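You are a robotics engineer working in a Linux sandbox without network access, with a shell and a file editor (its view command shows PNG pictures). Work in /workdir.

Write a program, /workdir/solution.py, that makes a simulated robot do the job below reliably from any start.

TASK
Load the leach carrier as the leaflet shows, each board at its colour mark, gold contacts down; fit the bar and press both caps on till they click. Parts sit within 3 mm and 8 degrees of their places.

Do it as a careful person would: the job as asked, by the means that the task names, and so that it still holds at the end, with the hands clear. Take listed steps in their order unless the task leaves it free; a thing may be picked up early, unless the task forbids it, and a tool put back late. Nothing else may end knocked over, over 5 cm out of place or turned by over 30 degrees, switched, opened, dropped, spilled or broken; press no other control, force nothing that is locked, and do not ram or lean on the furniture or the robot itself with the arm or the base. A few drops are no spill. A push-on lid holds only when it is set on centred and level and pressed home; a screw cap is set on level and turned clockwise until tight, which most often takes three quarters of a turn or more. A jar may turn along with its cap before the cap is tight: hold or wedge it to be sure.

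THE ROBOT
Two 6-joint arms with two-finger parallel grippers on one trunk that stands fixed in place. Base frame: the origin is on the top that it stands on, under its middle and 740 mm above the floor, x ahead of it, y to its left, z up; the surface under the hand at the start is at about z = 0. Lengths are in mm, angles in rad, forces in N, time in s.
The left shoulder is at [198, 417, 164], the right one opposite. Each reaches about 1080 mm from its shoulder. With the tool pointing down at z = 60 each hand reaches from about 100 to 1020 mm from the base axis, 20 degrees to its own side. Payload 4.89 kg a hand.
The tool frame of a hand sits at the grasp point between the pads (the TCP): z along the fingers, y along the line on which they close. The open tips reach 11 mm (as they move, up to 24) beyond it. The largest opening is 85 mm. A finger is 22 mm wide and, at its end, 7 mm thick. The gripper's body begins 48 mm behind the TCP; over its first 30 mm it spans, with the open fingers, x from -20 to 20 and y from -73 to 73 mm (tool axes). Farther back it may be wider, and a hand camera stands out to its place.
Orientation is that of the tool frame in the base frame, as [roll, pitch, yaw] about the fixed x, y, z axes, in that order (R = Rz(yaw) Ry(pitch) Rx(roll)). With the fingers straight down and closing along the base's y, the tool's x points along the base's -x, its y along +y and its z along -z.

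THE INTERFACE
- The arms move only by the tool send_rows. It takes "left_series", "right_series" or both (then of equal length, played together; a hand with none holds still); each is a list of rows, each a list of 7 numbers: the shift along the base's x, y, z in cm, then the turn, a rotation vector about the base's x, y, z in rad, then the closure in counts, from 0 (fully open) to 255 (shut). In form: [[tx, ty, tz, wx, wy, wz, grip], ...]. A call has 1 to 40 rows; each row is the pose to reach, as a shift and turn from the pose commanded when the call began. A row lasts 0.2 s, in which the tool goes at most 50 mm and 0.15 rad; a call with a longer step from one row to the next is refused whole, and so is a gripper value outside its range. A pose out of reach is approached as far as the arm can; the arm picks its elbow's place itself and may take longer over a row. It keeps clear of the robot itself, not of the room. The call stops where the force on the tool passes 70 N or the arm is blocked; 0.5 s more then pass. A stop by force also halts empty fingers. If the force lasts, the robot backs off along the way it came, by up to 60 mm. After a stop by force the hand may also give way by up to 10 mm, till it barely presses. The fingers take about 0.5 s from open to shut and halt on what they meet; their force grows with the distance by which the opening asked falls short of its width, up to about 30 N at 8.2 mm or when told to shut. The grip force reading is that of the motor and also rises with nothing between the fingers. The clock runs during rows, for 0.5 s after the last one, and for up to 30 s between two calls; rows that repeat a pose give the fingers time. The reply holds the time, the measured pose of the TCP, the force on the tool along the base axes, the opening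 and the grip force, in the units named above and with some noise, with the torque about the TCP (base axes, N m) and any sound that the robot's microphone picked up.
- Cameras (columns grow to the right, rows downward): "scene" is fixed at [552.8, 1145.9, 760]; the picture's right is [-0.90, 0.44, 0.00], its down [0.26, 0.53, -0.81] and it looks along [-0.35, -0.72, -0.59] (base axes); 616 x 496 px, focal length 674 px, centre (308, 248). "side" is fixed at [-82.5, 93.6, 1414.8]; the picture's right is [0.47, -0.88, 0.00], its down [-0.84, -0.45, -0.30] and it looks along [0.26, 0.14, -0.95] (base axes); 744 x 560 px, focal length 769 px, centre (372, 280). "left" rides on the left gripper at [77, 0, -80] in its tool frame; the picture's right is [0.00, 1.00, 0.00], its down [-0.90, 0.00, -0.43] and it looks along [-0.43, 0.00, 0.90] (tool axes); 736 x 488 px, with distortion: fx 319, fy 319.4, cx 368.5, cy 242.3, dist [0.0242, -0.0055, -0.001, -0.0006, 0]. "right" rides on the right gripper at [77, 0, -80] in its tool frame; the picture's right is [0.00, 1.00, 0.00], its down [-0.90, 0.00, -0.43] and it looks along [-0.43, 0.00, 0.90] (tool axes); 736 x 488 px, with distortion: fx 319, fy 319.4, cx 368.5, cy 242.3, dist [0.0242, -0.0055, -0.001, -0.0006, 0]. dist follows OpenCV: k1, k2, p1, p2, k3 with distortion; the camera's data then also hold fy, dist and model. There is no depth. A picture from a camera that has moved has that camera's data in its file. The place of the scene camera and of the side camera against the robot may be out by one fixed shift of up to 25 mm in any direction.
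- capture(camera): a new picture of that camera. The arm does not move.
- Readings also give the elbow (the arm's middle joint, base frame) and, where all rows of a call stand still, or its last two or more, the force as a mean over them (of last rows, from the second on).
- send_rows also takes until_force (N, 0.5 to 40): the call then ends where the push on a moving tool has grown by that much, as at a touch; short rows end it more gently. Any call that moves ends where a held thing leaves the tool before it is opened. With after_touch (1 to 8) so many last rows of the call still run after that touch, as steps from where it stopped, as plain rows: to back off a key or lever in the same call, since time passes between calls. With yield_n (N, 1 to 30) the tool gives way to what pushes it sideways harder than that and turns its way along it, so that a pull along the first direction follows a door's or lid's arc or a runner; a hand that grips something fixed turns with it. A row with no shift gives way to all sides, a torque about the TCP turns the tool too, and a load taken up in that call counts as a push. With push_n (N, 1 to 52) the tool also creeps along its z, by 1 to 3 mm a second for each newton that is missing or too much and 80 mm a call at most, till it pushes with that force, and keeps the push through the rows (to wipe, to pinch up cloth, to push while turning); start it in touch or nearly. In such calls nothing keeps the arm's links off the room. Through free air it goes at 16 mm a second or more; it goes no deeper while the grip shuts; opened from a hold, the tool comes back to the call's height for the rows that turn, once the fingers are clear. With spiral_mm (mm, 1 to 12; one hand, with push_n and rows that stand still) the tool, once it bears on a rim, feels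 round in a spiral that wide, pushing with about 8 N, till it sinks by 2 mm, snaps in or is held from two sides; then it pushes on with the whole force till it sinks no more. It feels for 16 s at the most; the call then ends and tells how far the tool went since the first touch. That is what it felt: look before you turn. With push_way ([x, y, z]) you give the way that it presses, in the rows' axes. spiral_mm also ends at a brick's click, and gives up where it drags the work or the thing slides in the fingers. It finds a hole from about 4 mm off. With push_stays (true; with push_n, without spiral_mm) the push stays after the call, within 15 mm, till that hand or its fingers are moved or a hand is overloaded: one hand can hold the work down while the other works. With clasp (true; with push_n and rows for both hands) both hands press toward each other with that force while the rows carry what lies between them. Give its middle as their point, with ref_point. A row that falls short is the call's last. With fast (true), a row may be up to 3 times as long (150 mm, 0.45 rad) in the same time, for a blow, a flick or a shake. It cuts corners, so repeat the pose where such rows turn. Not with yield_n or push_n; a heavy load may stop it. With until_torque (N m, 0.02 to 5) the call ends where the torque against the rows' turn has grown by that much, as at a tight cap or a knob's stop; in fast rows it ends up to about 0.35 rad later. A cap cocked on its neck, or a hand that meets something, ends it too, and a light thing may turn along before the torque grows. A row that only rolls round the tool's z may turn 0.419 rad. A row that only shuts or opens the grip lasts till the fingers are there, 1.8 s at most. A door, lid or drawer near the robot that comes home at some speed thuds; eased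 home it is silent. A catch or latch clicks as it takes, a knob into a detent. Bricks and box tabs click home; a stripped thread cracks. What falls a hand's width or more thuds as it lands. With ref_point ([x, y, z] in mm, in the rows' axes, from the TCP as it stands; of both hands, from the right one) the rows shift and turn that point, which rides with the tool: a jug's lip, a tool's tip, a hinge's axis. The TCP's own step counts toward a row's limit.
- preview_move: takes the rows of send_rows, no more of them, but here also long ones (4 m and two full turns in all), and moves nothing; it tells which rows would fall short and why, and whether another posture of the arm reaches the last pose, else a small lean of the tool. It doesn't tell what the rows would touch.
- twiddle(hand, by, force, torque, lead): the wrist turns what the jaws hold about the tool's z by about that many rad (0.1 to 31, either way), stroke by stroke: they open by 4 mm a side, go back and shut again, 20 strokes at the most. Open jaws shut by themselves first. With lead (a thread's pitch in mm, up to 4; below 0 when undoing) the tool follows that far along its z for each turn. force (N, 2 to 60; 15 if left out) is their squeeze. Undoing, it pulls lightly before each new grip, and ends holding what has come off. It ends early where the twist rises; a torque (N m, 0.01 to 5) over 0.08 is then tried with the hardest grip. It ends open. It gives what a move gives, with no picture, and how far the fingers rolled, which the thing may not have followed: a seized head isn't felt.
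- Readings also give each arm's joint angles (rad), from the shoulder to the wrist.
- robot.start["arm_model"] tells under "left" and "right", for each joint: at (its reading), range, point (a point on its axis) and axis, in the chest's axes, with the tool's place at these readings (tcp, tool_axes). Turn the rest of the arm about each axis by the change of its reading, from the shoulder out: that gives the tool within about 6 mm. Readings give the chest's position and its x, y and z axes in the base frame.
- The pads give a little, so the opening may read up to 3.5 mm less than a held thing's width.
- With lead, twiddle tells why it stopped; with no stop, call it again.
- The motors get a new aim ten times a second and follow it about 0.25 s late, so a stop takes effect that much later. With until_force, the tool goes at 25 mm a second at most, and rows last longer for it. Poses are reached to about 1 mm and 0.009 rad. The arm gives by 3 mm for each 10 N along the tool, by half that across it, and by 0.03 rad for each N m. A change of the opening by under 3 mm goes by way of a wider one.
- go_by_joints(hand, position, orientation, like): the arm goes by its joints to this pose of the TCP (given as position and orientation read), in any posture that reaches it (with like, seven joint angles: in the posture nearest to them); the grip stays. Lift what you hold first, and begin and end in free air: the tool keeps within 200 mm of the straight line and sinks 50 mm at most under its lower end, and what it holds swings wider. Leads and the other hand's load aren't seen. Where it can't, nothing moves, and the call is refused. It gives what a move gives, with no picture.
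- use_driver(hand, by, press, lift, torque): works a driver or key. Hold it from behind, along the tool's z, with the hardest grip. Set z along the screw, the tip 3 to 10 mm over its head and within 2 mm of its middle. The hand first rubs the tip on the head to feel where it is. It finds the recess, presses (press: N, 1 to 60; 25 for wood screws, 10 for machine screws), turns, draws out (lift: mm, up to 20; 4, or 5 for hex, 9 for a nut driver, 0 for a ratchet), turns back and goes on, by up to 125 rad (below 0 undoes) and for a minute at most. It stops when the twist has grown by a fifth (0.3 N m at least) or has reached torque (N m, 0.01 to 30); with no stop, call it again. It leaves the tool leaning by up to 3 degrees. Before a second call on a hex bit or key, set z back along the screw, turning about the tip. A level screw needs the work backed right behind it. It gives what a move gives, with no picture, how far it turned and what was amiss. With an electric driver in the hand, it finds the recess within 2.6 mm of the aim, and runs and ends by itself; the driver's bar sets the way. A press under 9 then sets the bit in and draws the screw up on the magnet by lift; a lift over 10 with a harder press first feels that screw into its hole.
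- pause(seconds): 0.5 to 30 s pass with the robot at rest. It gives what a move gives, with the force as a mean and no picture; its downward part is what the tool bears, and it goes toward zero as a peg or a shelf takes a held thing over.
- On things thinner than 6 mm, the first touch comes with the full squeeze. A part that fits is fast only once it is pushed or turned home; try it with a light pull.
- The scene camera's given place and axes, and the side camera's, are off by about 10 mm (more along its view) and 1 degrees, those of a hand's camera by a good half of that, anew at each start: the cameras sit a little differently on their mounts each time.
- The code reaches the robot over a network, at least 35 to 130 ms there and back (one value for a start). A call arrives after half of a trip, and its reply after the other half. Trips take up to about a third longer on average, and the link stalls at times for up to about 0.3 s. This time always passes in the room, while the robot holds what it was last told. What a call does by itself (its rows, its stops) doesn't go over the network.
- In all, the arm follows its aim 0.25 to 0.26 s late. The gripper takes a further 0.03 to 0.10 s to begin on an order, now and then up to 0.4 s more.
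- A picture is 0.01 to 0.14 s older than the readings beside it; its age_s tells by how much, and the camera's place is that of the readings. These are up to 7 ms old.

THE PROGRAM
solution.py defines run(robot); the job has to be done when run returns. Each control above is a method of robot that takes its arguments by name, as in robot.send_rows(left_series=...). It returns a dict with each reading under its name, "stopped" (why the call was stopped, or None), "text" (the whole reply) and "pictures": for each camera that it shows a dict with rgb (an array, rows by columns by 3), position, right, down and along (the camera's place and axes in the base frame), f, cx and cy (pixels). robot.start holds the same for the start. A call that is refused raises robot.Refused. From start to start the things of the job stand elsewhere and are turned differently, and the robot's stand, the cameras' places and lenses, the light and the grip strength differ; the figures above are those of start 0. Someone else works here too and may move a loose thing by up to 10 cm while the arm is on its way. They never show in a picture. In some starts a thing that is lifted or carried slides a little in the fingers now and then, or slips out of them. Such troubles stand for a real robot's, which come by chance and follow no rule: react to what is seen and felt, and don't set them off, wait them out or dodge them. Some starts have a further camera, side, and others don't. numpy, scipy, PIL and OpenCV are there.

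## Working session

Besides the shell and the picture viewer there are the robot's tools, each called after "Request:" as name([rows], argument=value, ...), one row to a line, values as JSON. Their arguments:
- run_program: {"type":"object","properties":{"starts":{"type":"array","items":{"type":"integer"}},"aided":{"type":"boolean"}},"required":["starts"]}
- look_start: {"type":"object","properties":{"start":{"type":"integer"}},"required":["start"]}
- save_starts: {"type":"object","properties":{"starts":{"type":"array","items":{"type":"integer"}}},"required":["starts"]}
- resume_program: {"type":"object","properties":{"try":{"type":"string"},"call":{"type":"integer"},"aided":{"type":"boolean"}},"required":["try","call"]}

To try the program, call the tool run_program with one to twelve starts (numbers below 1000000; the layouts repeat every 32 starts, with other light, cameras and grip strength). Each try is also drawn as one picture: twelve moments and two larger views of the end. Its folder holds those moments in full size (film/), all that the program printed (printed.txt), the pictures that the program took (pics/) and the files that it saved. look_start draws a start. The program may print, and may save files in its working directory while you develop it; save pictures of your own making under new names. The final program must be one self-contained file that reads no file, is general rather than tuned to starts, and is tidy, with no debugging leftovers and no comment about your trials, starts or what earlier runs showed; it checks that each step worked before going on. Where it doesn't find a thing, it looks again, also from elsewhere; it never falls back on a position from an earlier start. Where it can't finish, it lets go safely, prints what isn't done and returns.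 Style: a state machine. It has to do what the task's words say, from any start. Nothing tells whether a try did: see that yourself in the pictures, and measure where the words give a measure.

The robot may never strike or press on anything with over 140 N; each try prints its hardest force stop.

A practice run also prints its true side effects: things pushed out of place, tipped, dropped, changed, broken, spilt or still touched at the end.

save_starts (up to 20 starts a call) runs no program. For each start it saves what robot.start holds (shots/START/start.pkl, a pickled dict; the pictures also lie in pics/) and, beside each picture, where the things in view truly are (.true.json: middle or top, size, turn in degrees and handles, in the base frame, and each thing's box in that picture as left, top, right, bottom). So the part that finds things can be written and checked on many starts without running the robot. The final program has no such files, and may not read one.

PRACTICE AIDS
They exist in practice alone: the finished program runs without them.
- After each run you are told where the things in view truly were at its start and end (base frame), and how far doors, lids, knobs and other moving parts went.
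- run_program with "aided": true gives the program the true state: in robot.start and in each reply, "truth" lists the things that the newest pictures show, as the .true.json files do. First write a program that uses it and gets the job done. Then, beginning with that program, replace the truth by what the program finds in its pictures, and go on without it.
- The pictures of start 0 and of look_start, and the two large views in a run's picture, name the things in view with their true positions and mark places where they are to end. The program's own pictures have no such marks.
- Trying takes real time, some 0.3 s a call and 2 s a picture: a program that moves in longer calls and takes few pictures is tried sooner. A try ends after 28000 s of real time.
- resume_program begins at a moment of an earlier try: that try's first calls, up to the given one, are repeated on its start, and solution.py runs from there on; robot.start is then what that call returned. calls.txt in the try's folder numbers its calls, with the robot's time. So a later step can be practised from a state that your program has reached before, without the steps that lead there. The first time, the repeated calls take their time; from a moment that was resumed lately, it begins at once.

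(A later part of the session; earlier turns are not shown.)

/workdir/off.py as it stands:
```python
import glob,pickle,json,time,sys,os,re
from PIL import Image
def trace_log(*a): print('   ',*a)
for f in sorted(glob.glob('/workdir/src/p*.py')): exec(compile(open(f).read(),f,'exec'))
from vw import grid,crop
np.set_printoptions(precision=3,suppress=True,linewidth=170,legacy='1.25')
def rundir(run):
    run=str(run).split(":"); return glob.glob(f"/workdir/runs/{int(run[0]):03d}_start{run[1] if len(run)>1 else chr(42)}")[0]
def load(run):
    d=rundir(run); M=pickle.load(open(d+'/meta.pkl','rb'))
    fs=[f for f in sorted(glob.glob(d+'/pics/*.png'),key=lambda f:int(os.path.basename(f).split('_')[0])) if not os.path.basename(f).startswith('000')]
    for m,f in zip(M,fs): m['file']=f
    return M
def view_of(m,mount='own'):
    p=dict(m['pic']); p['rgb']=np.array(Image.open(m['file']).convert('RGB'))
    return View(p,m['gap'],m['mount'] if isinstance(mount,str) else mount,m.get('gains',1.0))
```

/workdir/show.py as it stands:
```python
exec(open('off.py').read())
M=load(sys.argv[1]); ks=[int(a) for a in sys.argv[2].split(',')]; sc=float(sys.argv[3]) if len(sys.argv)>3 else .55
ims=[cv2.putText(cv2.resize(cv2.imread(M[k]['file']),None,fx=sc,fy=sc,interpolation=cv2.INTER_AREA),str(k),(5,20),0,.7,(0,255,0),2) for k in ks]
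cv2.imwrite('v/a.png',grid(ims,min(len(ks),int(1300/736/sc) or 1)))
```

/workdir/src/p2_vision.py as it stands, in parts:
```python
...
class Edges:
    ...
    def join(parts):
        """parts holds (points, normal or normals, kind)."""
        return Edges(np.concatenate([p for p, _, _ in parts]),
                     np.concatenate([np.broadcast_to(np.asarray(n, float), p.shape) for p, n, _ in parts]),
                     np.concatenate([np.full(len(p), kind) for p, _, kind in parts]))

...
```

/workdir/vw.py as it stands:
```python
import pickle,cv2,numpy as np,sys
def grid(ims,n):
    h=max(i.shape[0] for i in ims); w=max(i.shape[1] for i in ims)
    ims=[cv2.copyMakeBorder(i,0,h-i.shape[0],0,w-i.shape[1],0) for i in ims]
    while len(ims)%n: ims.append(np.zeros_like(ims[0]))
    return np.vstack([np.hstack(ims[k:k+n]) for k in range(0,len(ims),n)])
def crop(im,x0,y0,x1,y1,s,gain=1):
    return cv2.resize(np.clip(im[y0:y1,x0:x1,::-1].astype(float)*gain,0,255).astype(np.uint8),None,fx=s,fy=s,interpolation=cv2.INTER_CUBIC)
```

```bash
cd /workdir && sed -n 250,290p runs/019_start4/log.txt | cut -c1-220; echo; sed -n 108,170p runs/019_start5/log.txt | cut -c1-220
```

```text
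  264.3 lines 1.98 [ 345.3 -115.9] -88.5
  264.3 == CHOOSE_BOARD after call 163
  264.3 PLAN left green [345. -94.] -> -100.0 0.0 cost 0.9 grasp [-30.  -0.   8.] 0.0
  264.3 == PICK_BOARD after call 165
  270.3 #167  mv l 22 [374.0, -97.6, 117.0] F [-0.2, 0.4, -1.0] [0.01, 0.05, 0.0] gap 85.2   
  272.6 #168  mv l 9 [375.1, -94.0, 106.8] F [0.7, 0.8, -0.3] [0.04, 0.02, -0.01] gap 85.2   
  274.2 #169  mv l 3 [375.1, -94.0, 106.7] F [0.8, 0.1, 0.4] [0.01, -0.03, 0.01] gap 7.1   
  274.2 #170 PIC 24 left ['pick_board', '_run']
  274.2 top edge 1.0 [1. 1.]
  274.2 top end 2.25 True
  275.7 #171  mv l 4 [374.4, -92.2, 66.4] F [-0.2, -0.9, -1.0] [0.01, 0.01, -0.01] gap 7.1   
  277.1 #172  mv l 4 [377.1, -94.8, 67.2] F [-0.4, 0.0, -0.1] [-0.01, 0.0, 0.0] gap 7.1   
  277.1 settled 2 [-0.15  0.72  0.2 ] [-0.6 -2.   3.2]
  279.8 #173  mv l 11 [378.8, -95.6, 46.5] F [-0.4, -0.7, 0.0] [0.0, -0.03, 0.02] gap 7.1 {'until_force': 6.0}  
  281.0 #174  mv l 3 [378.8, -95.5, 46.4] F [0.1, 1.0, -0.7] [0.07, -0.04, -0.05] gap 2.0   
  282.9 #175  mv l 5 [377.3, -95.3, 115.2] F [-0.1, 0.2, -0.7] [0.01, -0.04, 0.01] gap 0.2  stopped in row 5 (left hand): the held thing left the tool; the commanded pose is now the measured one 
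  282.9 INHAND green [-32   0  92] 0 z 8.0
  282.9 TROUBLE PICK_BOARD Dropped('a part slipped out of the fingers') [377. -95. 115.]
  284.3 #176  mv l 3 [377.3, -95.4, 115.1] F [-0.4, -0.6, -0.5] [0.03, 0.02, 0.01] gap 8.0   
  285.8 #177  mv l 5 [378.5, -95.2, 160.1] F [-0.8, -0.4, -0.1] [-0.02, -0.03, 0.0] gap 8.0   
  287.4 #178  mv l 3 [378.5, -95.2, 160.1] F [-0.5, 0.1, -0.9] [0.03, -0.01, 0.02] gap 85.3   
  287.4 #179 PIC 25 left ['_run', 'run']
  287.4 TROUBLE truth []
  287.4 == CHOOSE_BOARD after call 179
  287.4 PLAN left blue [417. 400.] -> -20.0 35.9 cost 0.3 grasp [0. 0. 8.] -0.0
  287.4 == PICK_BOARD after call 181
  292.7 #183  mv l 22 [411.3, 358.0, 118.6] F [0.0, 0.0, -0.4] [-0.01, 0.01, 0.03] gap 85.3   
  294.4 #184  mv l 6 [418.8, 399.4, 105.7] F [-0.1, 0.9, -0.3] [0.03, -0.03, 0.01] gap 85.3   
  296.0 #185  mv l 3 [418.9, 399.4, 105.6] F [-0.1, 0.4, 0.6] [0.02, 0.01, -0.01] gap 5.6   
  296.0 #186 PIC 26 left ['pick_board', '_run']
  296.0 top edge 1.0 [-2.4 -2. ]
  296.0 top end -0.25 True
  297.4 #187  mv l 4 [416.9, 402.9, 67.2] F [0.3, 0.2, 0.3] [-0.01, -0.02, 0.0] gap 5.6   
  298.8 #188  mv l 4 [417.4, 401.6, 67.1] F [-0.3, -0.2, 1.1] [-0.02, 0.01, -0.03] gap 5.6   
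  298.8 settled 2 [-0.1  -0.46  0.1 ] [-0.6  2.   2.2]
  301.5 #189  mv l 11 [418.5, 401.9, 46.8] F [0.1, -0.4, -0.4] [-0.02, 0.0, -0.01] gap 5.6 {'until_force': 6.0}  
  302.7 #190  mv l 3 [418.2, 401.7, 46.9] F [0.6, -2.5, -0.2] [-0.1, 0.01, -0.01] gap 1.9   
  304.2 #191  mv l 5 [420.0, 402.8, 113.4] F [0.0, 0.4, -0.4] [0.01, -0.02, 0.01] gap 1.9   
  304.2 INHAND blue  [ 0  0 23] 0 z 75.0
  304.2 == INSERT_BOARD after call 191
  309.3 #193  mv l 22 [310.2, 151.6, 116.5] F [0.6, 0.5, -0.6] [0.01, 0.01, 0.01] gap 1.9   

  131.5 == CHOOSE_BOARD after call 74
  131.5 PLAN left yellow [354. -55.] -> 40.0 0.0 cost 0.3 grasp [0. 0. 8.] -0.0
  131.5 == PICK_BOARD after call 76
  136.7 #78  mv l 22 [301.8, 24.9, 113.7] F [0.4, 0.6, -0.6] [0.03, 0.01, -0.02] gap 0.0   
  141.2 #79  mv l 20 [354.5, -55.3, 108.3] F [-0.1, 0.1, -0.3] [-0.03, 0.02, 0.01] gap 0.0   
  142.4 #80  mv l 3 [355.6, -55.1, 108.1] F [-0.3, 0.5, -0.7] [-0.02, 0.02, -0.03] gap 5.9   
  142.4 #81 PIC 16 left ['pick_board', '_run']
  142.4 top edge 1.0 [-0.6 -0.2]
  142.4 top end -0.5 True
  143.9 #82  mv l 4 [353.1, -55.3, 68.0] F [0.2, -0.2, -0.5] [-0.01, -0.01, 0.03] gap 5.9   
  143.9 settled 1 [ 0.64 -0.15  1.  ] [ 3.6 -0.   0.6]
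  146.8 #83  mv l 12 [353.0, -55.4, 44.1] F [-0.7, 0.0, 0.2] [0.02, 0.03, -0.03] gap 5.9 {'until_force': 6.0}  
  148.2 #84  mv l 3 [353.0, -55.3, 44.0] F [0.1, 0.0, 0.5] [-0.01, 0.01, 0.0] gap 2.1   
  150.2 #85  mv l 5 [353.3, -55.2, 115.3] F [0.4, 0.5, 0.4] [0.0, -0.02, 0.01] gap 0.0  stopped in row 5 (left hand): the held thing left the tool; the commanded pose is now the measured one 
  150.2 INHAND yello [ 1  0 92] 0 z 8.0
  150.2 TROUBLE PICK_BOARD Dropped('a part slipped out of the fingers') [353. -55. 115.]
  151.6 #86  mv l 3 [353.3, -55.1, 115.3] F [0.1, 0.2, 0.7] [0.03, 0.03, 0.0] gap 7.9   
  153.1 #87  mv l 5 [353.3, -55.3, 161.0] F [0.3, -0.2, -0.3] [-0.03, 0.02, -0.03] gap 7.9   
  154.9 #88  mv l 3 [353.3, -55.3, 160.9] F [0.9, 0.0, 0.0] [0.02, 0.0, 0.01] gap 85.1   
  154.9 #89 PIC 17 left ['_run', 'run']
  154.9 TROUBLE truth []
  154.9 == CHOOSE_BOARD after call 89
  154.9 PLAN left green [385. 365.] -> -60.0 0.0 cost 0.2 grasp [0. 0. 8.] -0.0
  154.9 == PICK_BOARD after call 91
  160.3 #93  mv l 22 [385.6, 367.4, 115.0] F [0.8, -0.2, -1.0] [0.03, 0.0, -0.01] gap 85.1   
  161.6 #94  mv l 4 [384.5, 365.1, 105.8] F [0.3, -0.1, 0.8] [0.01, 0.01, 0.02] gap 85.1   
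  163.2 #95  mv l 3 [384.5, 365.1, 105.8] F [0.0, 0.3, 0.2] [0.03, 0.02, 0.02] gap 5.7   
  163.2 #96 PIC 18 left ['pick_board', '_run']
  163.2 top edge 1.0 [-0.6 -0.6]
  163.2 top end -3.0 True
  164.8 #97  mv l 4 [387.6, 365.4, 67.0] F [-0.2, 0.1, -0.4] [0.0, 0.01, 0.01] gap 5.7   
  166.1 #98  mv l 4 [387.9, 363.7, 66.1] F [0.3, 0.2, 0.2] [0.01, -0.03, -0.03] gap 5.7   
  166.1 settled 2 [ 0.57 -0.45 -0.9 ] [-3.6  3.   1.3]
  168.9 #99  mv l 11 [387.4, 361.5, 46.2] F [1.2, -0.2, 0.1] [0.0, -0.01, 0.0] gap 5.7 {'until_force': 6.0}  
  170.3 #100  mv l 3 [387.4, 361.5, 46.2] F [-0.2, 0.7, 1.3] [0.01, 0.04, 0.02] gap 1.9   
  172.2 #101  mv l 5 [387.8, 360.6, 114.8] F [0.3, -0.7, 0.2] [-0.02, -0.02, 0.01] gap 0.0  stopped in row 5 (left hand): the held thing left the tool; the commanded pose is now the measured one 
  172.2 INHAND green [-1 -9 91] 54 z 15.0
  172.2 TROUBLE PICK_BOARD Dropped('a part slipped out of the fingers') [388. 361. 115.]
  173.6 #102  mv l 3 [387.9, 360.6, 114.8] F [-0.4, 1.5, 0.3] [-0.03, -0.01, 0.0] gap 7.8   
  175.1 #103  mv l 5 [387.9, 360.4, 159.1] F [0.9, 0.4, 0.7] [0.01, 0.0, 0.01] gap 7.8   
  176.7 #104  mv l 3 [387.9, 360.4, 159.1] F [0.1, 1.2, -0.5] [0.02, 0.02, -0.02] gap 85.1   
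  176.7 #105 PIC 19 left ['_run', 'run']
  176.7 TROUBLE truth [('green', [385.0, 352.0, 24.0], -25.0, 54), ('blue ', [346.0, 356.0, 23.0], -25.0, 6), ('blue ', [411.0, 325.0, 23.0], -25.0, 6)]
  176.7 == CHOOSE_BOARD after call 105
  176.7 PLAN left green [348. 285.] -> -80.0 0.0 cost 0.1 grasp [0. 0. 8.] -0.0
  176.7 == PICK_BOARD after call 107
  179.1 #109  mv l 7 [346.4, 284.7, 107.4] F [-0.1, 0.1, 0.1] [0.02, 0.0, -0.01] gap 85.1   
  180.8 #110  mv l 3 [346.4, 284.7, 107.3] F [0.2, 0.5, -0.9] [-0.02, 0.03, 0.0] gap 6.8   
  180.8 #111 PIC 20 left ['pick_board', '_run']
  180.8 top edge 0.8333333333333334 [1.6 2. ]
  180.8 top end -3.0 True
  180.8 mismatch 11.0 [0.0, 0.08333333333333333]
  183.0 #113  mv l 7 [391.1, 326.4, 129.1] F [0.2, -0.1, -0.5] [-0.01, 0.01, 0.02] gap 6.8   
  184.6 #114  mv l 3 [391.1, 326.4, 129.0] F [0.2, 0.3, 0.4] [0.0, -0.02, 0.01] gap 85.0   
  184.6 #115 PIC 21 left ['views', 'relocate']
  184.6 lines 1.72 [372.8 332.2] 65.0
  184.6 == CHOOSE_BOARD after call 115
  184.6 PLAN left green [350. 282.] -> -80.0 0.0 cost 0.1 grasp [0. 0. 8.] -0.0
  184.6 == PICK_BOARD after call 117
  187.8 #119  mv l 7 [349.6, 282.0, 106.2] F [0.1, -0.4, -0.4] [-0.05, 0.04, 0.01] gap 85.0   
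  189.6 #120  mv l 3 [349.6, 282.0, 106.1] F [0.8, 0.2, 0.0] [-0.01, -0.04, 0.04] gap 7.2   
  189.6 #121 PIC 22 left ['pick_board', '_run']
  189.6 top edge 1.0 [-0.2 -0.2]
```

```bash
cd /workdir && sed -n 719,790p runs/019_start6/log.txt | cut -c1-200; sed -n 668,690p runs/019_start2/log.txt | cut -c1-230
```

```text
  761.3 == PICK_BAR after call 472
  765.5 #474  mv l 18 [149.6, 179.9, 639.8] F [-0.5, -0.6, 0.4] [0.01, -0.03, 0.03] gap 0.0   
  767.3 #475  mv l 3 [149.6, 179.9, 639.8] F [-0.7, 0.7, 0.0] [0.03, 0.02, -0.01] gap 84.9   
  767.3 #476 PIC 52 left ['views', 'overviews']
  767.3 holes [490. 317.] 88 0.81 0.69 0.69
  773.4 #480  mv r 24 [487.7, 276.5, 122.1] F [-0.4, -0.6, 0.3] [0.01, 0.03, 0.03] gap 0.0   
  775.2 #481  mv r 3 [487.7, 276.5, 122.1] F [0.0, 0.2, -0.6] [0.0, 0.01, 0.0] gap 85.0   
  775.2 #482 PIC 53 right ['pick_bar', '_run']
  775.2 hole match 0.85 [487.5 189.    8. ]
  775.2 hole match 0.86 [494.5 444.4   8. ]
  775.2 bar [491.05 316.96] 88.34 255.5 (64, 1.0) 0.03
  776.9 #483  mv r 3 [487.8, 276.5, 122.1] F [-0.5, -0.3, 0.5] [0.02, 0.0, 0.02] gap 28.0   
  778.6 #484  mv r 5 [493.2, 317.8, 80.2] F [-0.3, 0.8, 1.1] [-0.02, 0.01, -0.02] gap 28.0   
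  779.9 #485  mv r 4 [491.1, 315.8, 77.8] F [-0.4, 0.4, -0.6] [-0.01, -0.01, -0.04] gap 28.0   
  781.3 #486  mv r 4 [491.2, 317.6, 77.5] F [-0.4, 0.3, -0.4] [-0.04, -0.02, -0.02] gap 28.0   
  781.3 settled 3 [ 0.64 -0.07 -0.36] [-2.6 -0.  -0.7]
  784.3 #487  mv r 12 [490.2, 317.7, 53.5] F [0.3, -0.2, -0.1] [0.01, 0.01, -0.01] gap 28.0 {'until_force': 6.0}  
  785.7 #488  mv r 3 [490.2, 317.8, 53.7] F [-0.5, 0.8, -0.4] [0.11, -0.01, -0.02] gap 13.7   
  787.2 #489  mv r 5 [491.0, 318.2, 134.9] F [-0.6, 0.1, -1.2] [0.0, 0.04, 0.01] gap 13.7   
  787.2 INHAND grey  [ 1  0 30] 0 z 81.0
  787.2 == FIT_BAR after call 489
  789.9 #492  mv r 10 [340.1, 126.4, 147.9] F [0.0, -0.4, -1.9] [-0.01, 0.0, -0.02] gap 13.7   
  789.9 INHAND grey  [ 2  0 30] 0 z 94.0
  789.9 #493 PIC 54 right ['fit_bar', '_run']
  789.9 fit [341.96 126.97] -90.91 [('rail', 75, 1.0), ('end', 0, 0.0), ('slot', 76, 0.51)]
  794.5 #495  mv r 19 [358.5, 127.8, 188.5] F [-0.1, 0.3, -2.7] [0.02, 0.0, -0.01] gap 13.7   
  794.5 INHAND grey  [ 1  0 30] 20 z 89.0
  794.5 #496 PIC 55 right ['views', 'relocate']
  794.5 spot 0.48 [271.2  36. ] -169.5
  794.5 fit [266.7   33.69] -168.29 [('rail', 6, 0.06), ('end', 2, 0.15), ('slot', 7, 0.03)]
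  797.2 #498  mv r 8 [356.4, 133.6, 189.1] F [-0.6, 0.2, -1.7] [-0.02, -0.02, 0.04] gap 13.7   
  797.2 INHAND grey  [ 2  0 29] 20 z 91.0
  797.2 #499 PIC 56 right ['views', 'relocate']
  797.2 spot 0.46 [248.9 205.3] -142.5
  797.2 fit [241.94 203.89] -145.55 [('rail', 12, 0.13), ('end', 2, 0.18), ('slot', 11, 0.06)]
  803.2 #501  mv r 25 [324.4, 127.2, 188.3] F [-0.6, -0.3, -2.2] [0.0, 0.04, 0.03] gap 13.7   
  803.2 INHAND grey  [ 2  0 30] 20 z 89.0
  803.2 #502 PIC 57 right ['views', 'relocate']
  803.2 spot 0.35 [399.8 192.6] -12.0
  808.6 #504  mv r 22 [344.5, -360.8, 345.4] F [0.0, 0.0, -0.9] [-0.02, -0.05, 0.02] gap 13.7   
  808.6 INHAND grey  [ 1  0 30] 3 z 283.0
  811.0 #505  mv r 9 [351.0, -468.5, 379.9] F [0.0, -0.7, -1.1] [0.0, 0.0, 0.01] gap 13.7   
  811.0 INHAND grey  [ 1  0 30] 0 z 326.0
  814.8 #507  mv l 16 [359.2, 128.0, 189.8] F [-0.9, -0.8, 0.4] [-0.04, 0.0, 0.02] gap 84.9   
  814.8 #508 PIC 58 left ['views', 'relocate']
  814.8 spot 0.5 [234.8 131.3] -0.0
  814.8 fit [242.96 127.24] 179.0 [('rail', 25, 0.26), ('end', 1, 0.04), ('slot', 18, 0.09)]
  817.6 #510  mv l 8 [355.3, 132.8, 188.6] F [-0.2, 0.3, -0.4] [0.0, 0.0, 0.0] gap 84.9   
  817.6 #511 PIC 59 left ['views', 'relocate']
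  817.6 spot 0.49 [247.2 136.3] -3.0
  817.6 fit [247.47 131.99] -3.42 [('rail', 25, 0.23), ('end', 3, 0.09), ('slot', 8, 0.04)]
  823.0 #513  mv l 22 [332.6, 128.1, 189.4] F [0.4, 0.7, -0.2] [0.06, 0.02, -0.02] gap 84.9   
  825.6 #514  mv l 10 [324.3, 127.7, 187.8] F [-0.1, -0.5, -0.8] [0.04, 0.0, -0.03] gap 84.9   
  825.6 #515 PIC 60 left ['views', 'relocate']
  825.6 spot 0.43 [342.8 125.3] -90.0
  825.6 fit [341.6  127.15] -90.98 [('rail', 102, 1.0), ('end', 39, 1.0), ('slot', 165, 0.86)]
  825.6 == FIT_BAR after call 515
  830.5 #518  mv l 19 [340.7, 126.5, 148.0] F [0.2, 0.2, 1.0] [-0.01, 0.02, 0.02] gap 84.9   
  830.5 #519 PIC 61 left ['fit_bar', '_run']
  830.5 fit [341.32 127.17] -91.01 [('rail', 89, 1.0), ('end', 17, 1.0), ('slot', 93, 0.58)]
  832.6 #520  mv l 7 [341.5, 125.8, 120.2] F [-1.1, -0.5, 0.4] [-0.06, -0.03, 0.01] gap 84.9 {'until_force': 4.0}  
  834.0 #521  mv l 4 [340.6, 127.5, 115.1] F [0.6, 1.4, 0.3] [0.02, 0.01, 0.02] gap 84.9   
  835.4 #522  mv l 4 [341.1, 125.4, 115.2] F [-0.7, 0.0, -1.3] [0.02, 0.02, 0.02] gap 84.9   
  836.8 #523  mv l 4 [341.2, 126.8, 114.1] F [0.5, -0.3, -0.5] [-0.02, 0.02, 0.01] gap 84.9   
  836.8 settled 3 [-0.28 -0.03 -0.6 ] [-1.6  5.   0.2]
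  840.5 #524  mv l 16 [341.2, 126.5, 90.6] F [0.4, 1.0, 0.2] [-0.03, 0.0, -0.02] gap 84.9 {'until_force': 5.0}  
  840.5 BAR [ 0.02 -0.02 -2.1 ]
  842.1 #525  mv l 3 [341.2, 126.5, 90.6] F [-0.3, -0.7, 0.6] [0.02, -0.02, 0.01] gap 28.4   
  843.7 #526  mv l 5 [340.6, 126.2, 136.0] F [1.0, 0.1, -0.4] [0.0, 0.05, -0.03] gap 28.4   
  843.7 == PICK_CAP after call 526
  847.7 #528  mv l 17 [151.5, 179.0, 638.3] F [0.3, 0.1, -0.7] [0.01, -0.02, 0.01] gap 28.4   
  849.3 #529  mv l 3 [151.5, 178.9, 638.2] F [1.1, 0.2, 0.3] [0.01, 0.01, 0.01] gap 85.1   
  633.4 #423  mv l 8 [318.3, 257.3, 93.2] F [-0.7, 0.5, -1.1] [0.02, 0.0, -0.02] gap 21.5 {'until_force': 4.0}  
  633.4 INHAND green [  1 -28  70] 0 z 8.0
  634.8 #424  mv l 4 [316.8, 256.9, 87.2] F [-0.3, 0.8, 0.1] [0.01, 0.03, 0.0] gap 21.5   
  634.8 INHAND green [  0 -28  64] 0 z 8.0
  634.8 settled 1 [-0.06 -0.09 -0.1 ] [0.6 1.  0. ]
  637.0 #425  mv l 20 [316.8, 257.0, 82.3] F [0.7, -0.4, -0.3] [0.0, 0.02, 0.0] gap 21.5 {'until_force': 4.0} stopped in row 8 (left hand): the force on the tool changed by as much as was asked; the commanded pose now li 
  637.0 INHAND green [  0 -28  59] 0 z 8.0
  637.0 CAP [-0.06  0.01  9.  ] False
  640.0 #426  mv l 15 [317.7, 256.9, 75.0] F [0.6, 0.5, 0.4] [-0.01, 0.0, -0.01] gap 21.5 {'until_force': 10.0} stopped in row 12 (left hand): the force on the tool changed by as much as was asked; the commanded pose now l 
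  640.0 INHAND green [  1 -28  52] 0 z 8.0
  640.0 CAP [ 0.84 -0.09  1.7 ] False
  641.7 #427  mv l 8 [317.1, 257.4, 73.8] F [0.1, 0.5, -0.1] [0.05, -0.05, -0.04] gap 21.5 {'until_force': 10.0} stopped in row 6 (left hand): the force on the tool changed by as much as was asked; the commanded pose now li ['hear
  641.7 INHAND green [  1 -28  51] 0 z 8.0
  641.7 CAP [0.24 0.41 0.5 ] False
  643.4 #428  mv l 7 [317.2, 257.4, 73.7] F [0.7, -0.3, 0.2] [-0.02, -0.02, -0.04] gap 21.5 {'until_force': 10.0} stopped in row 5 (left hand): the force on the tool changed by as much as was asked; the commanded pose now li 
  643.4 INHAND green [  1 -28  51] 0 z 8.0
  643.4 CAP [0.34 0.41 0.4 ] False
  644.7 #429  mv l 3 [317.1, 257.4, 73.7] F [-0.8, -0.3, -0.5] [-0.02, -0.01, -0.01] gap 33.5   
  646.3 #430  mv l 5 [316.7, 257.2, 135.0] F [-0.6, -1.0, -0.1] [0.01, -0.03, -0.02] gap 33.5   
  646.3 #431 PIC 48 left ['fit_cap', '_run']
  646.3 == PICK_CAP after call 431
  650.5 #433  mv l 17 [149.3, 179.7, 639.2] F [0.0, 0.9, 0.3] [0.0, -0.02, 0.0] gap 33.5   
  652.0 #434  mv l 3 [149.3, 179.7, 639.2] F [0.6, 0.3, -0.1] [0.01, -0.03, 0.01] gap 85.3   
```

```bash
cd /workdir && grep -hoE "\[['\"].*['\"]\]" runs/019_start*/log.txt | grep -v "^\['[a-z_]*', '[a-z_<>]*'\]" | grep -vE "green|blue|red d|yello|grey" | sort | uniq -c | sort -rn | head -20; grep -n "hear" runs/019_start*/log.txt | sed -E 's/F \[.*gap/ gap/; s/stopped in.*li \[/[/' | cut -c1-200 | head -40
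```

```text
      7 ['heard: snap']
      2 ['n']
      1 ["pictures"]
runs/019_start2/log.txt:679:  641.7 #427  mv l 8 [317.1, 257.4, 73.8]  gap 21.5 {'until_force': 10.0} ['heard: snap']
runs/019_start2/log.txt:723:  681.9 #456  mv r 8 [318.1, 1.1, 74.9]  gap 21.6 {'until_force': 10.0} stopped in row 6 (right hand): the force on the tool changed by as much as was asked; the commanded 
runs/019_start3/log.txt:753:  708.4 #484  mv l 8 [296.5, 245.5, 74.6]  gap 21.5 {'until_force': 10.0} ['heard: snap']
runs/019_start3/log.txt:800:  750.8 #515  mv r 8 [343.9, -5.4, 73.8]  gap 21.8 {'until_force': 10.0} stopped in row 6 (right hand): the force on the tool changed by as much as was asked; the commanded
runs/019_start6/log.txt:848:  905.1 #572  mv r 8 [345.4, 256.5, 73.2]  gap 21.7 {'until_force': 10.0} stopped in row 8 (right hand): the force on the tool changed by as much as was asked; the commande
runs/019_start7/log.txt:699:  653.1 #462  mv r 14 [195.7, 231.2, 72.5]  gap 22.1 {'until_force': 10.0} stopped in row 14 (right hand): the force on the tool changed by as much as was asked; the comman
runs/019_start7/log.txt:746:  697.6 #494  mv r 8 [310.6, 2.6, 73.6]  gap 22.2 {'until_force': 10.0} stopped in row 5 (right hand): the force on the tool changed by as much as was asked; the commanded 
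```

```bash
cd /workdir && for s in 2 3 6 7; do grep -B1 -E " CAP \[" runs/019_start$s/log.txt | grep -v INHAND; grep -E "until_force': (10|4)\.0" runs/019_start$s/log.txt | tail -8 | sed -E 's/\(.*hand\): the force on the tool changed by as much as was asked; the commanded pose now l?i?//' | cut -c1-200; done 2>&1 | grep -v "^--" | grep mv | head -40; cat runs/019_start2/printed.txt | tail; ls runs/019_start2 runs/019_start2/film
```

```text
  640.0 #426  mv l 15 [317.7, 256.9, 75.0] F [0.6, 0.5, 0.4] [-0.01, 0.0, -0.01] gap 21.5 {'until_force': 10.0} stopped in row 12  
  641.7 #427  mv l 8 [317.1, 257.4, 73.8] F [0.1, 0.5, -0.1] [0.05, -0.05, -0.04] gap 21.5 {'until_force': 10.0} stopped in row 6  ['heard: snap']
  643.4 #428  mv l 7 [317.2, 257.4, 73.7] F [0.7, -0.3, 0.2] [-0.02, -0.02, -0.04] gap 21.5 {'until_force': 10.0} stopped in row 5  
  673.6 #452  mv r 8 [316.6, 2.1, 94.8] F [0.0, 0.2, 0.2] [-0.02, 0.0, -0.01] gap 21.6 {'until_force': 4.0}  
  678.4 #454  mv r 20 [318.2, 1.7, 76.1] F [0.1, 0.1, 0.0] [-0.01, 0.01, 0.01] gap 21.6 {'until_force': 4.0} stopped in row 14  
  680.2 #455  mv r 8 [318.4, 1.7, 76.0] F [-0.4, 0.1, 0.9] [0.0, 0.0, 0.0] gap 21.6 {'until_force': 10.0} stopped in row 6  
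  681.9 #456  mv r 8 [318.1, 1.1, 74.9] F [0.9, -0.3, -0.8] [-0.02, -0.02, 0.0] gap 21.6 {'until_force': 10.0} stopped in row 6  ['heard: snap']
  683.7 #457  mv r 7 [318.1, 1.1, 74.9] F [0.2, -0.2, 0.8] [0.0, -0.02, 0.02] gap 21.6 {'until_force': 10.0} stopped in row 6  
  708.4 #484  mv l 8 [296.5, 245.5, 74.6] F [-0.8, 0.2, -0.9] [-0.03, 0.03, 0.02] gap 21.5 {'until_force': 10.0} stopped in row 5  ['heard: snap']
  710.0 #485  mv l 7 [296.5, 245.5, 74.6] F [-0.6, -0.4, 0.3] [-0.05, 0.02, 0.04] gap 21.5 {'until_force': 10.0} stopped in row 5  
  711.5 #486  mv l 7 [296.5, 245.5, 74.6] F [-0.5, 0.3, 0.7] [0.02, 0.0, -0.02] gap 21.5 {'until_force': 10.0} stopped in row 4  
  742.7 #511  mv r 8 [343.5, -7.0, 93.1] F [-0.6, -0.6, -0.5] [0.0, 0.03, -0.02] gap 21.8 {'until_force': 4.0}  
  749.0 #514  mv r 20 [344.0, -5.2, 75.0] F [-0.5, 0.7, 1.2] [0.02, 0.02, 0.0] gap 21.8 {'until_force': 4.0} stopped in row 15  
  750.8 #515  mv r 8 [343.9, -5.4, 73.8] F [0.6, -0.3, -2.7] [-0.02, 0.0, -0.02] gap 21.8 {'until_force': 10.0} stopped in row 6  ['heard: snap']
  752.6 #516  mv r 7 [344.2, -5.3, 73.8] F [-0.1, -0.1, -0.5] [-0.01, -0.03, 0.03] gap 21.8 {'until_force': 10.0} stopped in row 6  
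  754.4 #517  mv r 7 [344.2, -5.2, 73.8] F [0.9, -1.0, 0.6] [-0.03, -0.04, -0.01] gap 21.8 {'until_force': 10.0} stopped in row 6  
  832.6 #520  mv l 7 [341.5, 125.8, 120.2] F [-1.1, -0.5, 0.4] [-0.06, -0.03, 0.01] gap 84.9 {'until_force': 4.0}  
  896.5 #568  mv r 8 [344.8, 255.0, 92.8] F [0.3, -0.5, 0.3] [0.0, -0.02, -0.01] gap 21.7 {'until_force': 4.0}  
  903.0 #571  mv r 21 [345.5, 256.2, 74.4] F [-0.8, 1.0, 0.6] [0.0, 0.01, 0.01] gap 21.7 {'until_force': 4.0} stopped in row 16  
  905.1 #572  mv r 8 [345.4, 256.5, 73.2] F [-0.5, 0.2, -2.2] [0.01, 0.0, 0.01] gap 21.7 {'until_force': 10.0} stopped in row 8  ['heard: snap']
  907.1 #573  mv r 7 [345.3, 256.5, 73.2] F [0.3, 0.2, 1.1] [-0.01, 0.0, 0.02] gap 21.7 {'until_force': 10.0} stopped in row 7  
  909.1 #574  mv r 7 [345.4, 256.5, 73.2] F [0.1, -0.1, 0.9] [-0.02, -0.06, 0.02] gap 21.7 {'until_force': 10.0} stopped in row 7  
  653.1 #462  mv r 14 [195.7, 231.2, 72.5] F [0.0, -0.7, -0.7] [0.0, 0.0, -0.02] gap 22.1 {'until_force': 10.0} stopped in row 14  ['heard: snap']
  654.9 #463  mv r 7 [195.7, 231.2, 72.5] F [0.8, -0.9, 0.8] [0.0, 0.01, -0.04] gap 22.1 {'until_force': 10.0} stopped in row 7  
  656.5 #464  mv r 7 [195.7, 231.2, 72.5] F [-1.1, 0.6, 0.3] [-0.01, 0.04, 0.02] gap 22.1 {'until_force': 10.0} stopped in row 5  
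  687.0 #488  mv r 9 [311.0, 1.0, 92.9] F [1.6, -0.1, -1.0] [0.0, 0.01, 0.01] gap 22.2 {'until_force': 4.0}  
  696.0 #493  mv r 20 [311.1, 2.6, 74.9] F [0.1, 1.0, 0.0] [0.02, 0.01, 0.0] gap 22.2 {'until_force': 4.0} stopped in row 15  
  697.6 #494  mv r 8 [310.6, 2.6, 73.6] F [-1.2, 1.7, -2.1] [0.06, 0.06, 0.01] gap 22.2 {'until_force': 10.0} stopped in row 5  ['heard: snap']
  699.4 #495  mv r 7 [310.7, 2.6, 73.6] F [-0.7, -0.7, -0.6] [0.03, 0.0, 0.04] gap 22.2 {'until_force': 10.0} stopped in row 6  
  701.0 #496  mv r 7 [310.7, 2.6, 73.6] F [0.5, -0.2, 0.9] [-0.02, -0.03, 0.03] gap 22.2 {'until_force': 10.0} stopped in row 5  
calls 462 pics 53 real 522
runs/019_start2:
calls.txt
ck.pkl
film
film.png
log.txt
meta.pkl
pics
printed.txt
solution.py

runs/019_start2/film:
00_0s.png
01_30s.png
02_75s.png
03_98s.png
04_125s.png
05_159s.png
06_226s.png
07_283s.png
08_355s.png
09_445s.png
10_615s.png
11_691s.png
```

```bash
cd /workdir && python3 show.py 19:2 48,52 0.85; cp v/a.png v/b.png; python3 show.py 19:5 19,21 0.85
```

```text
(no output)
```

View /workdir/v/b.png

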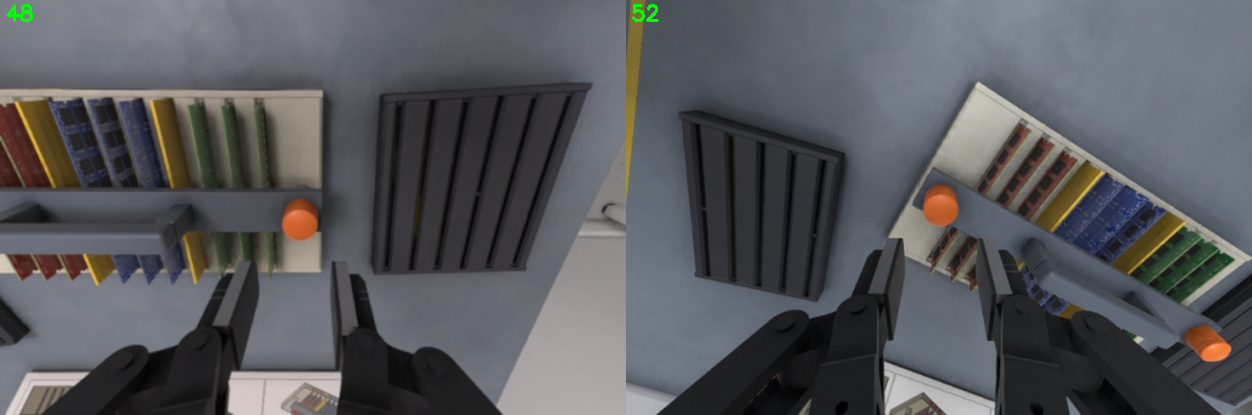

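View /workdir/v/a.png

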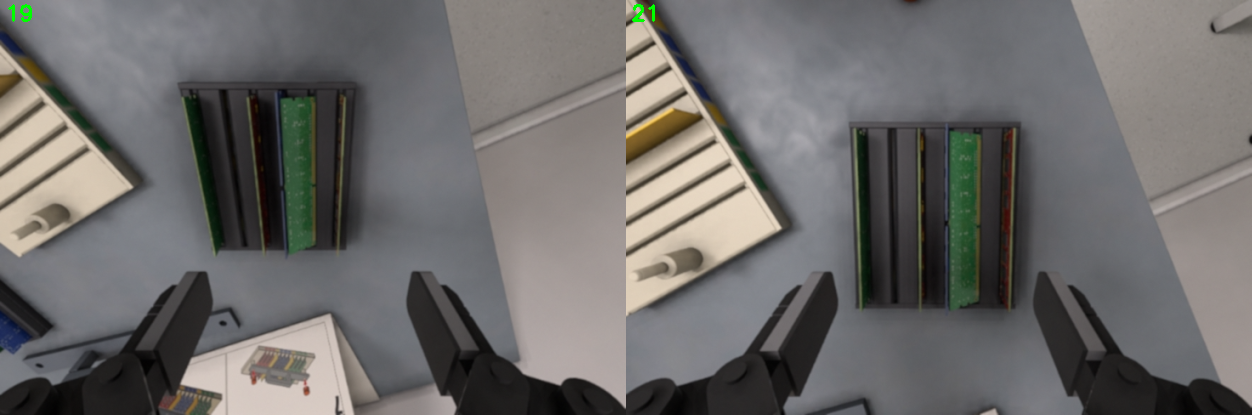

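```bash
cd /workdir && ls runs; cat > slips.py <<'E'
import glob,re,os
for d in sorted(glob.glob('runs/*')):
    f=d+'/log.txt'
    if not os.path.exists(f): continue
    L=open(f).read().splitlines(); held=False; n=0; out=[]
    prev=None
    for i,l in enumerate(L):
        m=re.search(r'^\s*([\d.]+) #(\d+)\s+mv (\w) (\d+) \[(.*?)\].*gap (-?[\d.]+)(.*)',l)
        if not m: continue
        g=float(m.group(6))
        if not held and 1.2<g<3.2 and prev and prev>4: held=True; t0=float(m.group(1)); k=0; n+=1
        elif held:
            k+=1
            if g<0.8: out.append((m.group(1),'dt %.1f'%(float(m.group(1))-t0),'call',k,'rows',m.group(4),m.group(5),m.group(7)[:50])); held=False
            elif g>4: held=False
        prev=g
    print(d,'grasps',n)
    for o in out: print('    ',*o)
E
python3 slips.py
```

```text
003_start1
004_start5
005_start1
006_start1
007_start1
008_start1
009_start1
010_start1
011_start1
012_start1
013_start1
014_start1
015_start1
016_start1
017_start1
017_start2
017_start3
018_start1
018_start2
018_start3
018_start5
019_start2
019_start3
019_start4
019_start5
019_start6
019_start7
runs/005_start1 grasps 0
runs/006_start1 grasps 0
runs/007_start1 grasps 0
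runs/008_start1 grasps 0
runs/009_start1 grasps 0
runs/010_start1 grasps 0
runs/011_start1 grasps 0
runs/012_start1 grasps 14
runs/013_start1 grasps 0
runs/014_start1 grasps 2
runs/015_start1 grasps 2
runs/016_start1 grasps 0
runs/017_start1 grasps 14
runs/017_start2 grasps 7
     272.8 dt 1.2 call 1 rows 3 279.6, 392.5, 114.9    
runs/017_start3 grasps 2
     140.5 dt 7.3 call 4 rows 9 312.6, 159.0, 64.6  {'until_force': 3.0}  
runs/018_start1 grasps 14
     2376.2 dt 1836.1 call 700 rows 8 327.8, 96.7, 163.4   stopped in row 3 (left hand): the held thing lef
runs/018_start2 grasps 15
     1624.3 dt 117.5 call 33 rows 13 289.2, 9.3, 113.2   stopped in row 11 (right hand): the held thing l
runs/018_start3 grasps 16
runs/018_start5 grasps 28
     1080.2 dt 266.7 call 70 rows 10 206.1, 122.1, 188.3   stopped in row 9 (left hand): the held thing lef
runs/019_start2 grasps 14
runs/019_start3 grasps 16
runs/019_start4 grasps 11
     282.9 dt 1.9 call 1 rows 5 377.3, -95.3, 115.2   stopped in row 5 (left hand): the held thing lef
runs/019_start5 grasps 3
     150.2 dt 2.0 call 1 rows 5 353.3, -55.2, 115.3   stopped in row 5 (left hand): the held thing lef
     172.2 dt 1.9 call 1 rows 5 387.8, 360.6, 114.8   stopped in row 5 (left hand): the held thing lef
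runs/019_start6 grasps 17
runs/019_start7 grasps 14
     476.6 dt 1.9 call 1 rows 5 346.9, -194.9, 115.4   stopped in row 5 (left hand): the held thing lef
```

```bash
cd /workdir && cat > slides.py <<'E'
import glob,re,os,sys
import numpy as np
for d in sorted(glob.glob(sys.argv[1])):
    f=d+'/log.txt'
    L=open(f).read().splitlines(); seq=[]; print(d)
    def flush():
        if seq:
            a=np.array([s[1] for s in seq])
            if np.ptp(a[:,2])>=3 or np.ptp(a[:,0])>=3 or a[:,3].max()>=2 or a[0,2]>25: print('  ',seq[0][0],seq[0][2],' | '.join('%d %d t%d'%(s[1][0],s[1][2],s[1][3]) for s in seq))
        seq.clear()
    for l in L:
        m=re.search(r'^\s*([\d.]+) INHAND (\w+)\s+\[(.*?)\] (\d+)',l)
        if m: seq.append((m.group(1),[*map(int,m.group(3).split()),int(m.group(4))],m.group(2)))
        elif '== CHECK' in l or '== CHOOSE' in l or '== PICK' in l: 
            if seq and 'PICK_CAP' in l: flush(); break
            flush()
E
python3 slides.py 'runs/019*'
```

```text
runs/019_start2
   582.0 grey 1 30 t0 | 1 30 t0 | 1 30 t0 | 1 30 t0 | 1 30 t0 | 1 30 t0 | 1 30 t0 | 1 30 t0 | 1 30 t0
runs/019_start3
   175.1 yello -1 34 t1
   321.8 blue -1 30 t6
   653.7 grey 0 30 t0 | 0 30 t0 | 0 30 t0 | 0 30 t0 | 0 30 t0 | 0 30 t0
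runs/019_start4
   282.9 green -32 92 t0
   304.2 blue 0 23 t0 | 0 28 t0 | 0 28 t0 | 0 27 t0 | 0 27 t0 | 0 27 t2 | -1 26 t5 | -1 27 t6 | -1 26 t6
   338.8 blue -3 29 t8
   356.1 blue 12 30 t7
   376.3 blue 11 27 t7
   396.6 blue 4 29 t6
runs/019_start5
   150.2 yello 1 92 t0
   172.2 green -1 91 t54
runs/019_start6
   197.0 yello -2 35 t1
   419.2 blue 1 30 t6
   506.1 blue 0 30 t6
   787.2 grey 1 30 t0 | 2 30 t0 | 1 30 t20 | 2 29 t20 | 2 30 t20 | 1 30 t3 | 1 30 t0
runs/019_start7
   263.7 blue 0 27 t0 | 0 27 t0 | 0 27 t0 | 0 27 t0 | 0 27 t2 | 0 26 t6 | -1 27 t6
   293.3 blue -1 30 t8
   476.6 blue -8 89 t53
   599.3 grey 1 31 t0 | 1 30 t0 | 1 30 t0 | 1 30 t1 | 1 30 t0 | 1 30 t0
```

```bash
cd /workdir
python3 - <<'E'
exec(open('off.py').read())
M=load('19:5')
for q in M[19]['truth']: print(q)
E
grep -n "== CHOOSE_BOARD" runs/019_start*/log.txt | awk -F: '!s[$1]++'; cat e2.py | head -30; sed -n 95,125p runs/017_start3/log.txt | cut -c1-170
```

```text
{'name': 'leach carrier', 'centre': [193.0, 133.0, 29.0], 'size': [285.0, 150.0, 58.0], 'yaw': -176.0, 'tilt': 0, 'foot_top_z': [0.0, 58.0]}
{'name': 'green desktop board', 'centre': [385.0, 352.0, 24.0], 'size': [133.0, 2.0, 30.0], 'yaw': -25.0, 'tilt': 54, 'foot_top_z': [15.0, 34.0]}
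{'name': 'green desktop board', 'centre': [351.0, 281.0, 23.0], 'size': [133.0, 2.0, 30.0], 'yaw': -25.0, 'tilt': 0, 'foot_top_z': [8.0, 38.0]}
{'name': 'green desktop board', 'centre': [355.0, -33.0, 23.0], 'size': [133.0, 2.0, 30.0], 'yaw': -5.0, 'tilt': 0, 'foot_top_z': [8.0, 38.0]}
{'name': 'yellow divider', 'centre': [233.0, 135.0, 23.0], 'size': [140.0, 2.0, 30.0], 'yaw': 94.0, 'tilt': 0, 'foot_top_z': [8.0, 38.0]}
{'name': 'blue laptop board', 'centre': [346.0, 356.0, 23.0], 'size': [68.0, 2.0, 30.0], 'yaw': -25.0, 'tilt': 6, 'foot_top_z': [8.0, 38.0]}
{'name': 'blue laptop board', 'centre': [411.0, 325.0, 23.0], 'size': [68.0, 2.0, 30.0], 'yaw': -25.0, 'tilt': 6, 'foot_top_z': [8.0, 38.0]}
{'name': 'blue laptop board', 'centre': [321.0, -8.0, 23.0], 'size': [68.0, 2.0, 30.0], 'yaw': -5.0, 'tilt': 0, 'foot_top_z': [8.0, 38.0]}
{'name': 'blue laptop board', 'centre': [393.0, -14.0, 23.0], 'size': [68.0, 2.0, 30.0], 'yaw': -5.0, 'tilt': 0, 'foot_top_z': [8.0, 38.0]}
{'name': 'blue laptop board', 'centre': [314.0, -96.0, 23.0], 'size': [68.0, 2.0, 30.0], 'yaw': -5.0, 'tilt': 0, 'foot_top_z': [8.0, 38.0]}
{'name': 'blue laptop board', 'centre': [386.0, -102.0, 23.0], 'size': [68.0, 2.0, 30.0], 'yaw': -5.0, 'tilt': 0, 'foot_top_z': [8.0, 38.0]}
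{'name': 'yellow divider', 'centre': [354.0, -55.0, 23.0], 'size': [140.0, 2.0, 30.0], 'yaw': -5.0, 'tilt': 0, 'foot_top_z': [8.0, 38.0]}
{'name': 'red desktop board', 'centre': [398.0, 381.0, 23.0], 'size': [133.0, 2.0, 30.0], 'yaw': -25.0, 'tilt': 0, 'foot_top_z': [8.0, 38.0]}
{'name': 'red desktop board', 'centre': [369.0, 321.0, 23.0], 'size': [133.0, 2.0, 30.0], 'yaw': -25.0, 'tilt': 0, 'foot_top_z': [8.0, 38.0]}
{'name': 'red desktop board', 'centre': [352.0, -77.0, 23.0], 'size': [133.0, 2.0, 30.0], 'yaw': -5.0, 'tilt': 0, 'foot_top_z': [8.0, 38.0]}
{'name': 'grey clamp bar', 'centre': [492.0, 59.0, 24.0], 'size': [285.0, 30.0, 48.0], 'yaw': 82.0, 'tilt': 0, 'foot_top_z': [0.0, 48.0]}
runs/019_start2/log.txt:72:   98.2 == CHOOSE_BOARD after call 52
runs/019_start3/log.txt:72:   96.4 == CHOOSE_BOARD after call 52
runs/019_start4/log.txt:72:  100.2 == CHOOSE_BOARD after call 52
runs/019_start5/log.txt:72:   98.2 == CHOOSE_BOARD after call 52
runs/019_start6/log.txt:74:  102.5 == CHOOSE_BOARD after call 54
runs/019_start7/log.txt:72:   95.0 == CHOOSE_BOARD after call 52
def _run(robot):
    h=Hand(robot,'right'); r=robot._r
    T=tool_pose(330,100,100,0.3); h.move(T); h.move(T)
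    for name,opt in (('plain',{}),('yield',dict(yield_n=30)),('until',dict(until_force=30))):
      for ax in (0,2):
        p0=h.tool[:3,3].copy(); j0=np.array(h.joints); R0=h.tool.copy()
        d=np.zeros(3); d[ax]=0.03 if ax==0 else -0.1
        for k in range(12):
            q=r.send_rows(right_series=[[*d,0,0,0,0]],**opt); h._note(q)
            trace_log(name,ax,k,np.round(h.tool[:3,3]-p0-d*10*(k+1),1),np.round(turn_between(R0,h.tool)*1000),np.round((np.array(h.joints)-j0)*1000).astype(int))
  112.7 #70  mv l 3 [316.7, 77.6, 59.6] F [0.7, 0.0, 1.3] [0.0, 0.03, -0.01] gap 5.7   
  112.7 == CHECK_BOARD after call 70
  114.0 #71  mv l 3 [314.8, 81.0, 75.6] F [-0.5, 0.3, -0.5] [-0.02, -0.05, 0.01] gap 5.7   
  115.1 #72  mv l 3 [314.9, 80.9, 75.7] F [0.1, -0.2, -0.7] [0.01, 0.04, 0.01] gap 0.2   
  118.0 #73  mv l 12 [315.0, 81.7, 61.8] F [-0.4, -1.5, 0.4] [0.04, 0.0, 0.02] gap 0.2 {'until_force': 3.0} stopped in row 12 (left hand): the force on the tool changed b
  118.0 HEIGHT 0.0 -0.22
  119.2 #74  mv l 3 [315.0, 81.4, 115.5] F [0.3, 0.2, 0.1] [-0.03, -0.02, -0.03] gap 0.2   
  119.2 #75 PIC 16 left ['check_board', 'run']
  119.2 == CHOOSE_BOARD after call 75
  119.2 PLAN left yellow [ 334. -108.] -> -40.0 0.0 cost 0.2 grasp [ 0.  0. 12.] -0.0
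  119.2 == PICK_BOARD after call 77
  124.5 #79  mv l 22 [331.3, -92.2, 114.0] F [0.1, -0.6, -1.4] [0.02, -0.01, 0.02] gap 0.2   
  125.8 #80  mv l 4 [334.0, -106.6, 110.0] F [0.7, -0.4, 1.0] [-0.01, -0.01, 0.0] gap 0.2   
  127.2 #81  mv l 3 [333.9, -106.6, 110.0] F [0.2, 0.2, -0.1] [-0.01, -0.03, -0.03] gap 7.7   
  127.2 #82 PIC 17 left ['pick_board', 'run']
  127.2 top edge 0.7619047619047619 [ 1.8 -0.2]
  127.2 top end 0.0 True
  128.5 #83  mv l 3 [332.5, -109.0, 67.7] F [-0.5, 0.5, 0.0] [0.0, 0.04, 0.02] gap 7.7   
  129.4 #84  mv l 2 [334.0, -108.6, 66.8] F [0.2, 0.3, 0.0] [-0.03, 0.01, 0.02] gap 7.7   
  129.4 settled 2 [ 0.54 -0.27 -0.2 ] [-1.6  3.  -2. ]
  131.8 #85  mv l 9 [334.7, -108.5, 50.2] F [0.0, -0.3, 0.4] [0.01, -0.01, -0.03] gap 7.7 {'until_force': 6.0}  
  133.2 #86  mv l 3 [334.8, -108.3, 50.0] F [-1.0, 0.7, 0.0] [0.04, 0.0, 0.02] gap 1.9   
  134.4 #87  mv l 3 [335.0, -107.7, 115.3] F [0.1, 1.1, 0.3] [-0.03, 0.01, 0.02] gap 1.9   
  134.4 == INSERT_BOARD after call 87
  136.8 #89  mv l 9 [314.6, 148.0, 104.8] F [-0.4, 0.0, -0.2] [-0.02, -0.02, 0.02] gap 1.9   
  136.8 #90 PIC 18 left ['insert_board', 'run']
  136.8 fit [319.6  119.25] -79.25 [('rail', 75, 1.0), ('end', 47, 1.0), ('slot', 268, 0.94)]
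  136.8 end shift -0.9999999999996732
  138.1 #91  mv l 2 [312.8, 158.0, 99.1] F [-0.1, -0.1, 0.0] [-0.02, -0.01, 0.02] gap 1.9   
  140.5 #92  mv l 9 [312.6, 159.0, 64.6] F [-0.5, 0.6, -0.1] [-0.01, -0.03, 0.0] gap 0.0 {'until_force': 3.0}  
  140.5 Traceback (most recent call last):
```

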